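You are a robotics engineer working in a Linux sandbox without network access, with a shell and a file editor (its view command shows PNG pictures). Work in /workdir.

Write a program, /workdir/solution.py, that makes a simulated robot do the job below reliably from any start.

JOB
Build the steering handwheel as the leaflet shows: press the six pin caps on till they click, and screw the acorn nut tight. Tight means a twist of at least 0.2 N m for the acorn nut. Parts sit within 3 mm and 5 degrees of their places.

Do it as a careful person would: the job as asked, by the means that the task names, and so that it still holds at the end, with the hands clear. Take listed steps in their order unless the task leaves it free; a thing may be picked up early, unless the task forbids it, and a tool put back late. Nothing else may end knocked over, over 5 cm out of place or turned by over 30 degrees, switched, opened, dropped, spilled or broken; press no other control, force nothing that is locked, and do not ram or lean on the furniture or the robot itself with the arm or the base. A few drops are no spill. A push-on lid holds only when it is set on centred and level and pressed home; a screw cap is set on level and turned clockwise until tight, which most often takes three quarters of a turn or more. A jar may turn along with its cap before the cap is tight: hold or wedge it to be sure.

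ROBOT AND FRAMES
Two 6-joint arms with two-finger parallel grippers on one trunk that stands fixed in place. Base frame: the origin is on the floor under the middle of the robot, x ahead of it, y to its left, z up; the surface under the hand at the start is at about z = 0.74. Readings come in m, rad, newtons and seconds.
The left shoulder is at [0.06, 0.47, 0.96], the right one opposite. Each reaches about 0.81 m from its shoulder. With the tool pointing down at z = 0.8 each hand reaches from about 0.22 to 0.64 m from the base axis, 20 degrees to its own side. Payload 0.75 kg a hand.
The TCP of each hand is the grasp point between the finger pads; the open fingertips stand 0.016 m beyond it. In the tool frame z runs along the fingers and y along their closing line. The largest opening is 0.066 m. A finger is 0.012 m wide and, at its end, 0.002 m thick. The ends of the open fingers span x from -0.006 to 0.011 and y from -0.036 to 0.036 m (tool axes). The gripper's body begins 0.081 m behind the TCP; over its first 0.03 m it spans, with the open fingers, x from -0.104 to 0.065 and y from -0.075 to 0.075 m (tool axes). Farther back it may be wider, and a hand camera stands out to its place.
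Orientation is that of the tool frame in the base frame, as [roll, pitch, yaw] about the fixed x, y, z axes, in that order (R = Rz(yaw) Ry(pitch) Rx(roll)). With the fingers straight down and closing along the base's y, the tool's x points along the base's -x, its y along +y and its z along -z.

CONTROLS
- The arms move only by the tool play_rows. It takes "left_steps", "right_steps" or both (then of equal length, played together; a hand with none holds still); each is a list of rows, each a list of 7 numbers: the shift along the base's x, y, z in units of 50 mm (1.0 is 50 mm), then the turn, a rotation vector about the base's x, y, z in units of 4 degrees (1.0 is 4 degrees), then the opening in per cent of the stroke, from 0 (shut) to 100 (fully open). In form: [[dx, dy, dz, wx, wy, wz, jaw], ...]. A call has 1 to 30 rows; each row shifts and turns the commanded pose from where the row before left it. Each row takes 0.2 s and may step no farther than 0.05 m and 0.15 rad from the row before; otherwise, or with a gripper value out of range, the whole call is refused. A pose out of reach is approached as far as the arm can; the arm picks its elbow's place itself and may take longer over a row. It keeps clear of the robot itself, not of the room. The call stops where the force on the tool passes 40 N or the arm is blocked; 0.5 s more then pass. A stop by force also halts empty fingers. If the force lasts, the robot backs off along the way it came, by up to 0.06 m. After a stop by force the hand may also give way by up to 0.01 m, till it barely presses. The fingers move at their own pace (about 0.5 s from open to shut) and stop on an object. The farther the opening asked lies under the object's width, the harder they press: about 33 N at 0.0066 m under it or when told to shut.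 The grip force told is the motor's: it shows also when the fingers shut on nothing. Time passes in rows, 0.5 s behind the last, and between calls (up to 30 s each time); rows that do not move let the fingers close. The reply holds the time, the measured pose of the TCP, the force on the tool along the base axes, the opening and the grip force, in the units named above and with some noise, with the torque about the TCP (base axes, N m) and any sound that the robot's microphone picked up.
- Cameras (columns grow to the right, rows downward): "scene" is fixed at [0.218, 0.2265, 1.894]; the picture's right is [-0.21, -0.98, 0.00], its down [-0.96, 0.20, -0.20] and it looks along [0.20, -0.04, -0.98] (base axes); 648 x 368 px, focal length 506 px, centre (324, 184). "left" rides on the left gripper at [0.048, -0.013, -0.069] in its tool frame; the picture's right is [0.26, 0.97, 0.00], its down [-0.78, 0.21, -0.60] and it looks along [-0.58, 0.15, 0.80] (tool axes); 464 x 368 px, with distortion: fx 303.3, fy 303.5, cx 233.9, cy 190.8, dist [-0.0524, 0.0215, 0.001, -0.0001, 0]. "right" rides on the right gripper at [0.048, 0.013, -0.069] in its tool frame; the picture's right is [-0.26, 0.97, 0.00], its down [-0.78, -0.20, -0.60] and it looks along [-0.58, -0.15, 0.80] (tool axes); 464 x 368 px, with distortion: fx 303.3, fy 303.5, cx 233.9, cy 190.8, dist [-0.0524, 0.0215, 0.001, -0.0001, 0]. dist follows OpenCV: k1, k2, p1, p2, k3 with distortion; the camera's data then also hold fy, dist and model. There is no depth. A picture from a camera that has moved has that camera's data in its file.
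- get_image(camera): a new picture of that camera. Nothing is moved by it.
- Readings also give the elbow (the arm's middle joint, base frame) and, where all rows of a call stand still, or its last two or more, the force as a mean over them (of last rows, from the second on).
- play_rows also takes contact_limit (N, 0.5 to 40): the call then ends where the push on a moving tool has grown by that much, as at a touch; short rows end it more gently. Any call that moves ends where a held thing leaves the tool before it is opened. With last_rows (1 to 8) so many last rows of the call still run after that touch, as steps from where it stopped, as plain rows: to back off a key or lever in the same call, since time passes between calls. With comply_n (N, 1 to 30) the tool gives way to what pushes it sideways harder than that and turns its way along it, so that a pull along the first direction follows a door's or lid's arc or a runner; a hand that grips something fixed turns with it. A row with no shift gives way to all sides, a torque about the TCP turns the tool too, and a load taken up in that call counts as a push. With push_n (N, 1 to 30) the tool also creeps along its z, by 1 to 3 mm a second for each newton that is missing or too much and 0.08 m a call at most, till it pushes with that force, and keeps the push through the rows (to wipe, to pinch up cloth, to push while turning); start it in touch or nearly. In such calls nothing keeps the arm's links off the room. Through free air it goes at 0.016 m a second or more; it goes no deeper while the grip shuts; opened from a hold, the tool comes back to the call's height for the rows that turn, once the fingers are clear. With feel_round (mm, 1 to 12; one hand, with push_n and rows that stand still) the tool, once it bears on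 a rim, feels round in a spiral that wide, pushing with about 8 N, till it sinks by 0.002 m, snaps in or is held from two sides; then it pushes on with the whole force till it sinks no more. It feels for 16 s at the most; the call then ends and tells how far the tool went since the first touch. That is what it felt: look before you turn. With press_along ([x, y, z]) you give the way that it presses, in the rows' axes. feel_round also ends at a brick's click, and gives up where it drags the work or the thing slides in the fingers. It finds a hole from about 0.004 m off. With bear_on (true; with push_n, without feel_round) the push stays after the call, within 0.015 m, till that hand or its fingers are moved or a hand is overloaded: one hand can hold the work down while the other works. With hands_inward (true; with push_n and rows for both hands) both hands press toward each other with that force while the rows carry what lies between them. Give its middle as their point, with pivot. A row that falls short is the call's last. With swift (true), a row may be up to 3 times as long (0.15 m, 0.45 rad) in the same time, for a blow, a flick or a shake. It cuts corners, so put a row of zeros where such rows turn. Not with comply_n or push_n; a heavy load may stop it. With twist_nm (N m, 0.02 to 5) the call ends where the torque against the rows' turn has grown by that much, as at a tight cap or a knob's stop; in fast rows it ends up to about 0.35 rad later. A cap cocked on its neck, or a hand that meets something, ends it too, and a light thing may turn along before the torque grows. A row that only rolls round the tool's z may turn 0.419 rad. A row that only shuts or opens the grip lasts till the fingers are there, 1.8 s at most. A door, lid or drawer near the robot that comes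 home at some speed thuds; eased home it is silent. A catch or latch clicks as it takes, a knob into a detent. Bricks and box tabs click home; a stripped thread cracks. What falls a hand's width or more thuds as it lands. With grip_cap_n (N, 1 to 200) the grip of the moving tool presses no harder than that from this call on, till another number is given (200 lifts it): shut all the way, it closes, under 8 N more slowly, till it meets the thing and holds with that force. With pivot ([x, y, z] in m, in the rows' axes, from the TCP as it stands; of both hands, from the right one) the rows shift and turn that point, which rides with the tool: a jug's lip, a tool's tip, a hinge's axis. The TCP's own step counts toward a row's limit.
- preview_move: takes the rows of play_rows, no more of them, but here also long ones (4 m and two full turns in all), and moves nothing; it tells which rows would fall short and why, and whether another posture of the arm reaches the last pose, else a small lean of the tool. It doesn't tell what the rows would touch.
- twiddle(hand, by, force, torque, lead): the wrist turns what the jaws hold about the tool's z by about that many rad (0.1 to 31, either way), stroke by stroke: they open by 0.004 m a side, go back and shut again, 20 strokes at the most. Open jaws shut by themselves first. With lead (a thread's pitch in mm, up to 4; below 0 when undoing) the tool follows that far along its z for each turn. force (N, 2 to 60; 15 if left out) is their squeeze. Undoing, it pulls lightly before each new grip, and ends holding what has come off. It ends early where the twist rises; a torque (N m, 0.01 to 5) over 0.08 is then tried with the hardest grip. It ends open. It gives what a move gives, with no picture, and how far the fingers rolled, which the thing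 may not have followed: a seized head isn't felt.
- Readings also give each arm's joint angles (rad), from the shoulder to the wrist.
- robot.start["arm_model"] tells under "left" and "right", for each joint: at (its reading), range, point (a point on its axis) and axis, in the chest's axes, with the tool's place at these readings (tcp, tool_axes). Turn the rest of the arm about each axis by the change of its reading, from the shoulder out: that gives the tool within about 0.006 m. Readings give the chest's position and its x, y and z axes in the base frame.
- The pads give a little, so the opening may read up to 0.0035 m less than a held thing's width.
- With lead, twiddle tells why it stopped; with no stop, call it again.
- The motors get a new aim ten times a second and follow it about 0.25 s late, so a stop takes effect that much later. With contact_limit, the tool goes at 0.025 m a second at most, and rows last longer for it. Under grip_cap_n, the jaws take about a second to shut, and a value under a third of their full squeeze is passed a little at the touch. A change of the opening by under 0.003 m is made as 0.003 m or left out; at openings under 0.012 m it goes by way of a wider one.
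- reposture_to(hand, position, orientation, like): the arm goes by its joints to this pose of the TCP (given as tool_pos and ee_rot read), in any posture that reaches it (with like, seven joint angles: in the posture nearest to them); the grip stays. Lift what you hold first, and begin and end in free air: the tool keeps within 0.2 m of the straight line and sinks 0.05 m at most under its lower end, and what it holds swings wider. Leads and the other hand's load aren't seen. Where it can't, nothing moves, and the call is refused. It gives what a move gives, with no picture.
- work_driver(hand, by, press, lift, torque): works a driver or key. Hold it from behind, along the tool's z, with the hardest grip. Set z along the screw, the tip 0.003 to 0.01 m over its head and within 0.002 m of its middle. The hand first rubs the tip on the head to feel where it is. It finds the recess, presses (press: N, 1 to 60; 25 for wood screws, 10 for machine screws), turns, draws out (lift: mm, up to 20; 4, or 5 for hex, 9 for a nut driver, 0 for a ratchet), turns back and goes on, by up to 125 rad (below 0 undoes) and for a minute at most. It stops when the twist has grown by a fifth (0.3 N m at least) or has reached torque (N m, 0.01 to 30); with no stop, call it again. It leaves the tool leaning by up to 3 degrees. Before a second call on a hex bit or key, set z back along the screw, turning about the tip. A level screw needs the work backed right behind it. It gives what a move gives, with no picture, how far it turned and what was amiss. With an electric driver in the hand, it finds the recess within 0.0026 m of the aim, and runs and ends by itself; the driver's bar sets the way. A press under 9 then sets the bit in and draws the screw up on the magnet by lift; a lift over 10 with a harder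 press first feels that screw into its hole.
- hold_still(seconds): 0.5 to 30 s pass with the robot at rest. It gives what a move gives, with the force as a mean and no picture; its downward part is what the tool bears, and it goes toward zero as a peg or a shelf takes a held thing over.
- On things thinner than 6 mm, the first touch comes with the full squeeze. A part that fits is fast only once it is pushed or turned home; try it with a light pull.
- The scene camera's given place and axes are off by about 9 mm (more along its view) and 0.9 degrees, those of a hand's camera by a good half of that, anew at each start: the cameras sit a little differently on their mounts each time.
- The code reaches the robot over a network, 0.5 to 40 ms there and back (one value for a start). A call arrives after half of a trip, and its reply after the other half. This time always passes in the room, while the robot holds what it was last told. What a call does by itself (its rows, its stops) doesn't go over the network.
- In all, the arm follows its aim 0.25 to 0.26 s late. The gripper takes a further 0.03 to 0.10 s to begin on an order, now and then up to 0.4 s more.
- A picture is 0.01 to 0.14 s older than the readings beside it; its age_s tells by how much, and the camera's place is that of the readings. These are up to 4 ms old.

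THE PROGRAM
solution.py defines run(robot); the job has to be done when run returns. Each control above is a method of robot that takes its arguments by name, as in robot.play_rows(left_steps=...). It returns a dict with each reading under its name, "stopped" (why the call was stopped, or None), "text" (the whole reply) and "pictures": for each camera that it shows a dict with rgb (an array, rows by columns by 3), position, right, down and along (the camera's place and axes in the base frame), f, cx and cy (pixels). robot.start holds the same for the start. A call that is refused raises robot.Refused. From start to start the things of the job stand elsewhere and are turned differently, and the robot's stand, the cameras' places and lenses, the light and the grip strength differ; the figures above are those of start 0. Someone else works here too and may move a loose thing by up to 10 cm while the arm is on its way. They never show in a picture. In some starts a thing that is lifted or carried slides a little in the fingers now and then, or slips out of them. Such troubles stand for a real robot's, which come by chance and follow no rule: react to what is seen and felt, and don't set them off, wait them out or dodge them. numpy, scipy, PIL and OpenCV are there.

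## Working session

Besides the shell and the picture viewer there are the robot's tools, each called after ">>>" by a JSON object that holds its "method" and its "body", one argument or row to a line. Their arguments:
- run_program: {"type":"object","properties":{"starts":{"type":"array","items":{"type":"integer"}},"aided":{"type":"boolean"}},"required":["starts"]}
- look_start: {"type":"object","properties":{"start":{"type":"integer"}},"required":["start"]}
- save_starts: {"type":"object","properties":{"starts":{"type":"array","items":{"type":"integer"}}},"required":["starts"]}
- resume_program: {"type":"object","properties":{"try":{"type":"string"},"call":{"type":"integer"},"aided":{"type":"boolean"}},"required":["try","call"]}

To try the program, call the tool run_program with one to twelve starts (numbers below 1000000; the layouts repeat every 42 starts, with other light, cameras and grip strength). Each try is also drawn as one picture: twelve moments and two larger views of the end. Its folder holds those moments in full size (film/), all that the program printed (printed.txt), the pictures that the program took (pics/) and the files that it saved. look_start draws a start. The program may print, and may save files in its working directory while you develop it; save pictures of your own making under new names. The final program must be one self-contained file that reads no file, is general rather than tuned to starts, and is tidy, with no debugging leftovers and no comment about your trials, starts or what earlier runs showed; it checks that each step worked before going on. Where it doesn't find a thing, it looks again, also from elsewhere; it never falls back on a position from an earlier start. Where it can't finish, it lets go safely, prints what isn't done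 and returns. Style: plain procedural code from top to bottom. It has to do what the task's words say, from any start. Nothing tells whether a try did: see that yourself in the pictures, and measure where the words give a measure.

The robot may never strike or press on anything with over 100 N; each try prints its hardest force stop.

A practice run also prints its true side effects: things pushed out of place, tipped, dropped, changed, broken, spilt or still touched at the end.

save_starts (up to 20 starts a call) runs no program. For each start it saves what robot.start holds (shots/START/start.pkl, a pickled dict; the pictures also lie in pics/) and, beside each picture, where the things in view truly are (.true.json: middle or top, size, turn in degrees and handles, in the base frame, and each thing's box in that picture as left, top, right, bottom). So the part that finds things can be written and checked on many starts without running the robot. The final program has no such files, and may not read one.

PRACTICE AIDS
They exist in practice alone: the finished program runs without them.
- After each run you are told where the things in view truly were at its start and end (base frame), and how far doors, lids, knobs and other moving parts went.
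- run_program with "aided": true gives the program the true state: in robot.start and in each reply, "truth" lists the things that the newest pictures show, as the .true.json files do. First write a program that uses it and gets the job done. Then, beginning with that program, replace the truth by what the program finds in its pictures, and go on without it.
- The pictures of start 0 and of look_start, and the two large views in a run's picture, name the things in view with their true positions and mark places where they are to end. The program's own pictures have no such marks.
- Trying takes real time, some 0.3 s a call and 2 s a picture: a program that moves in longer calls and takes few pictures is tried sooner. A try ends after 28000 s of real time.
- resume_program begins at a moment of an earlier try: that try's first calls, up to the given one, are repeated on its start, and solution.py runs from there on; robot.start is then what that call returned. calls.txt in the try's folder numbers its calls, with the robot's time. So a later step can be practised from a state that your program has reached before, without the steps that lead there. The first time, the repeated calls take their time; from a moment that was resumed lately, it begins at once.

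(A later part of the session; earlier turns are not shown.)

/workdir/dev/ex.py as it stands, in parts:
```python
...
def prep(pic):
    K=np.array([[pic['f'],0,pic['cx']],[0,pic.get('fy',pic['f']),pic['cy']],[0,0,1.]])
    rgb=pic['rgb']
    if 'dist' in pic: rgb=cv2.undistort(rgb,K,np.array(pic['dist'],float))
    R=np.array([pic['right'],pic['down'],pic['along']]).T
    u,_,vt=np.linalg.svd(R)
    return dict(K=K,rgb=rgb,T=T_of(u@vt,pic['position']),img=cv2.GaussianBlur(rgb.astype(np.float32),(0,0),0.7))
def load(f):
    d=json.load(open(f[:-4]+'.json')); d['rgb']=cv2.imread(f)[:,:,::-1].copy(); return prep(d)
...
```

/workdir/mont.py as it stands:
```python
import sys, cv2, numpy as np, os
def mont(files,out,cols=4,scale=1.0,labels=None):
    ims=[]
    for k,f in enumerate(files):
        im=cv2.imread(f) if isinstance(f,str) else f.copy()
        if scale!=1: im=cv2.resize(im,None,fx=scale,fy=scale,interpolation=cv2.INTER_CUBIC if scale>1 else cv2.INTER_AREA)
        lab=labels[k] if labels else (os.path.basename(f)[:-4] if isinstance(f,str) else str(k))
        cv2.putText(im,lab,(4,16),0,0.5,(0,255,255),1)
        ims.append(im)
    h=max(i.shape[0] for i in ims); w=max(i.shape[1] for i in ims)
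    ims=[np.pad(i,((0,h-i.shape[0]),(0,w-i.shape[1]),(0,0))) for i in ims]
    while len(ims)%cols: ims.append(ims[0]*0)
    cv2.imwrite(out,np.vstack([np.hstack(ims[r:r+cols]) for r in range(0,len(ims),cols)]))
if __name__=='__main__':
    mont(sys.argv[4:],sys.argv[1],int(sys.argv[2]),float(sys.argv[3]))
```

View /workdir/tmp/a.png

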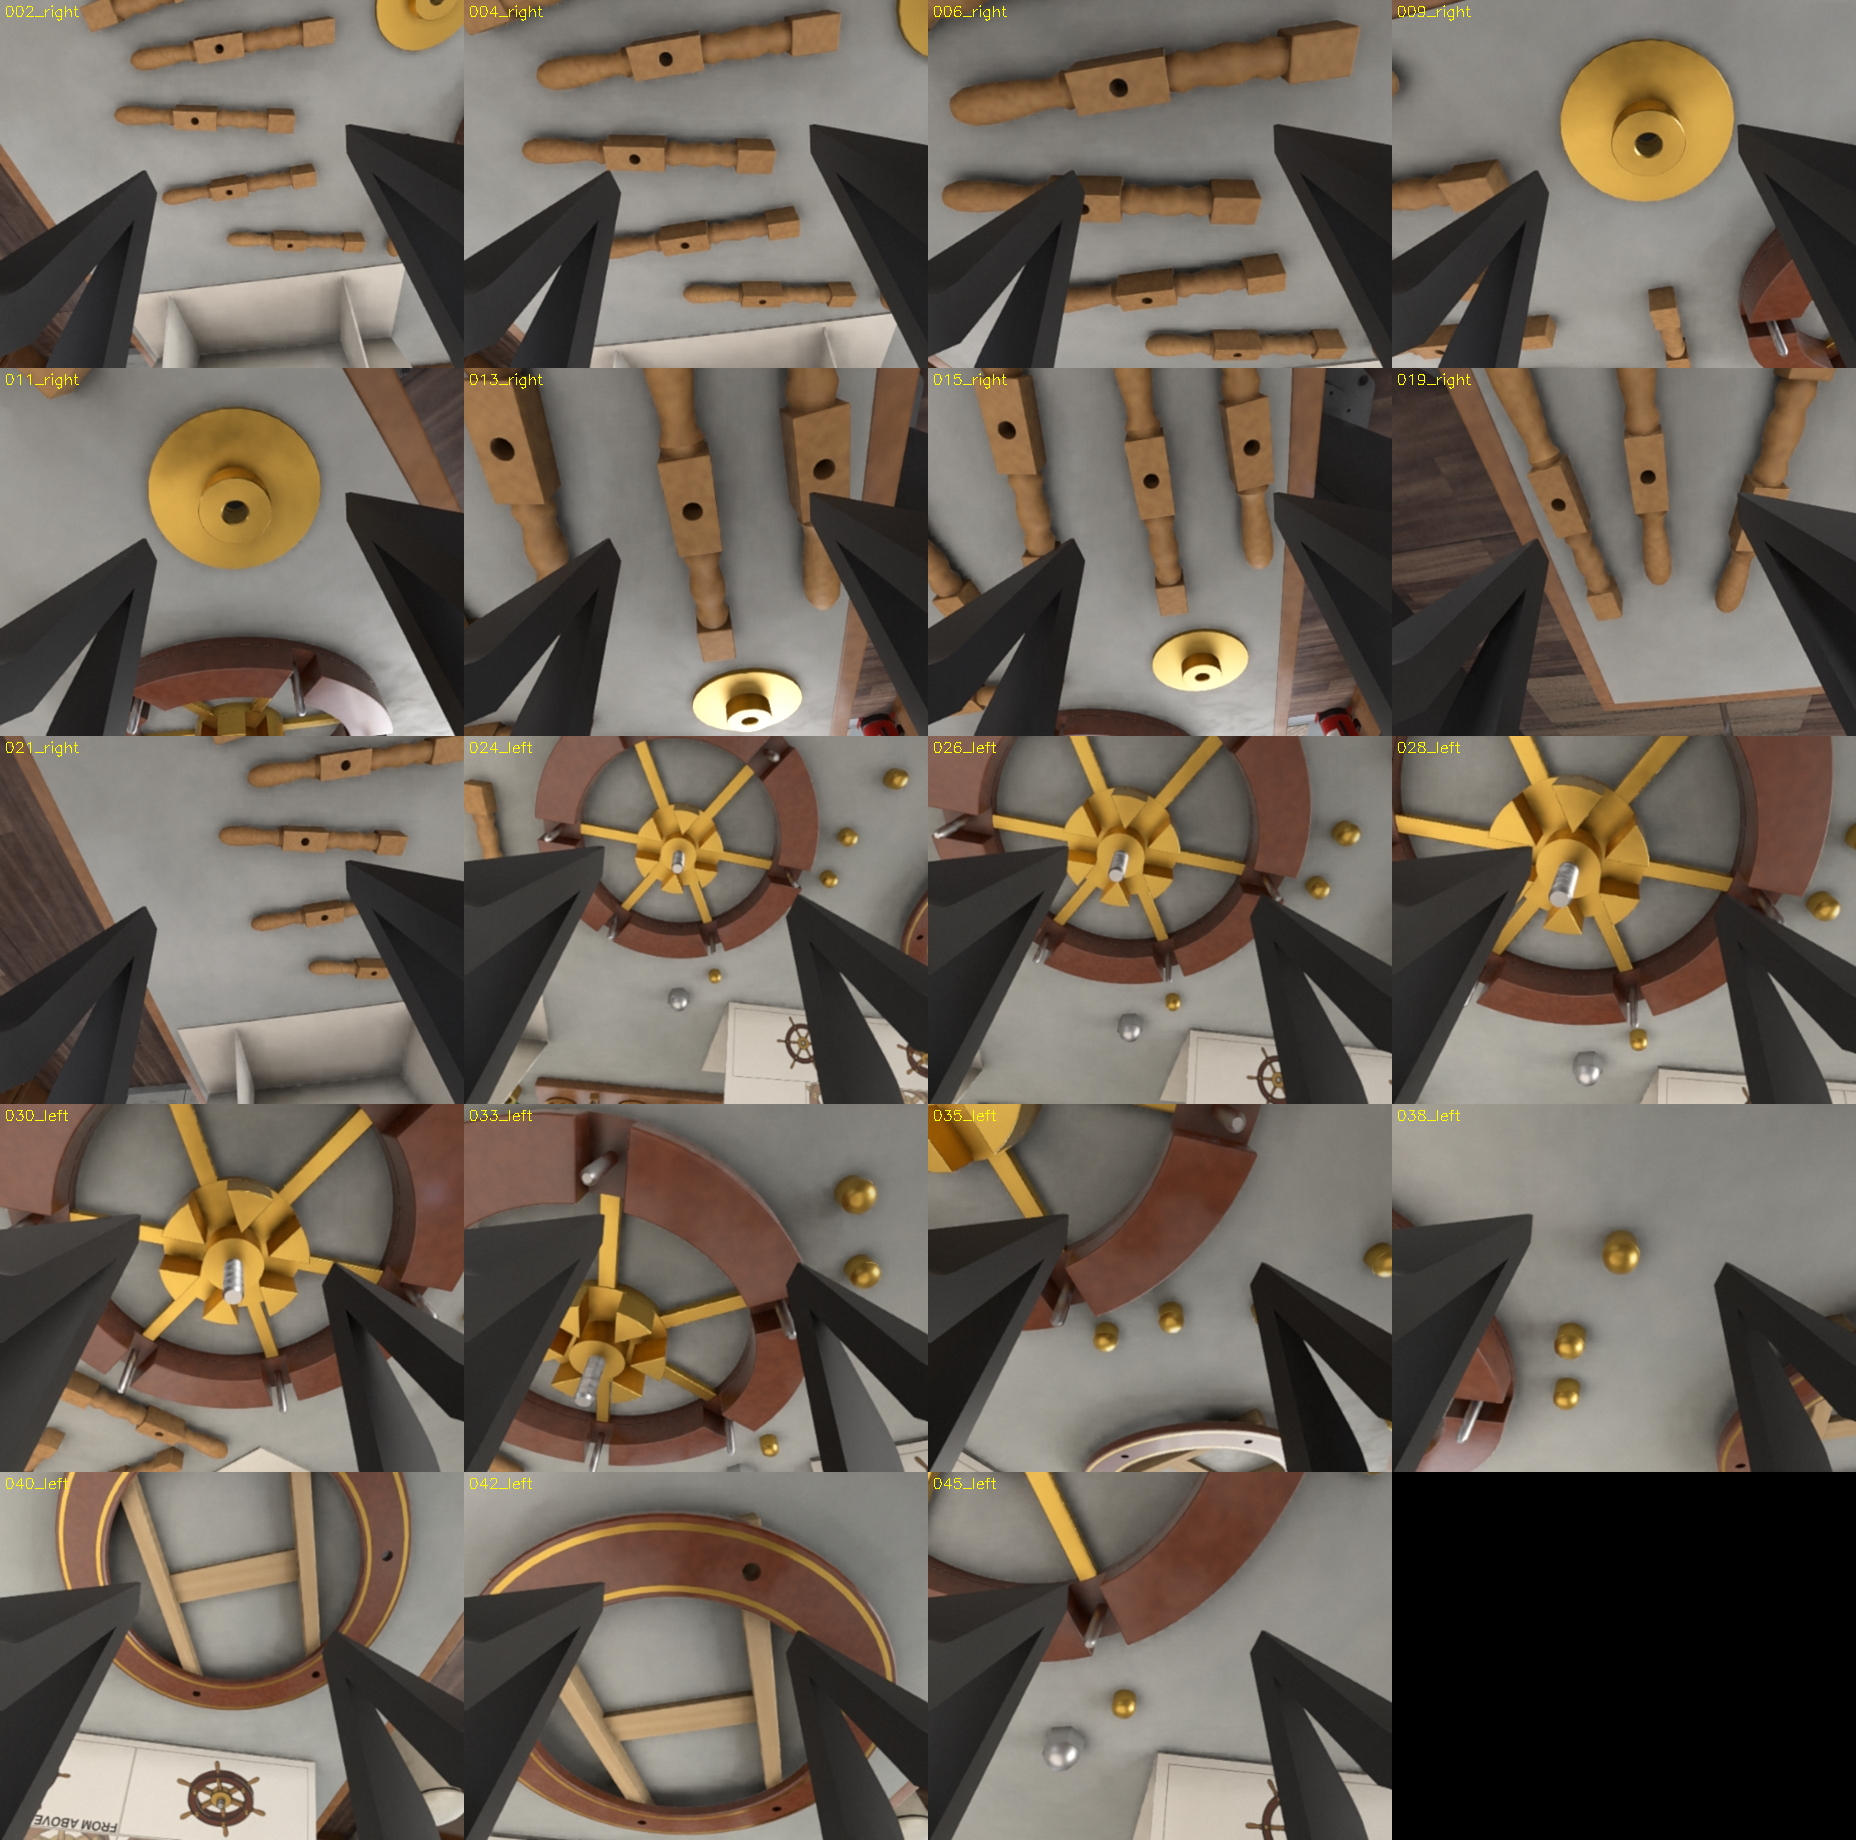

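```bash
cd /workdir; cat > dev/t13.py <<'E'
import sys; sys.path[:0]=['/workdir/dev','/workdir']
from ex import *
from mont import mont
ims=[];lab=[]
for s in (1,8):
    d=pickle.load(open(f'runs/005_start{s}/log.pkl','rb'))
    for e in d['log']:
        if e['tag']=='jaw' and e['cam']=='right' :
            v=prep(e['pic']); ims.append(np.clip(255*(v['rgb'][:,:,::-1]/255.)**0.7,0,255).astype(np.uint8)); lab.append('%d %.4f'%(s,e['r']['right_width']))
mont([ims[i] for i in (0,1,2,3,5,8)],'tmp/a.png',3,1.4,[lab[i] for i in (0,1,2,3,5,8)])
E
python dev/t13.py
```

```text
(no output)
```

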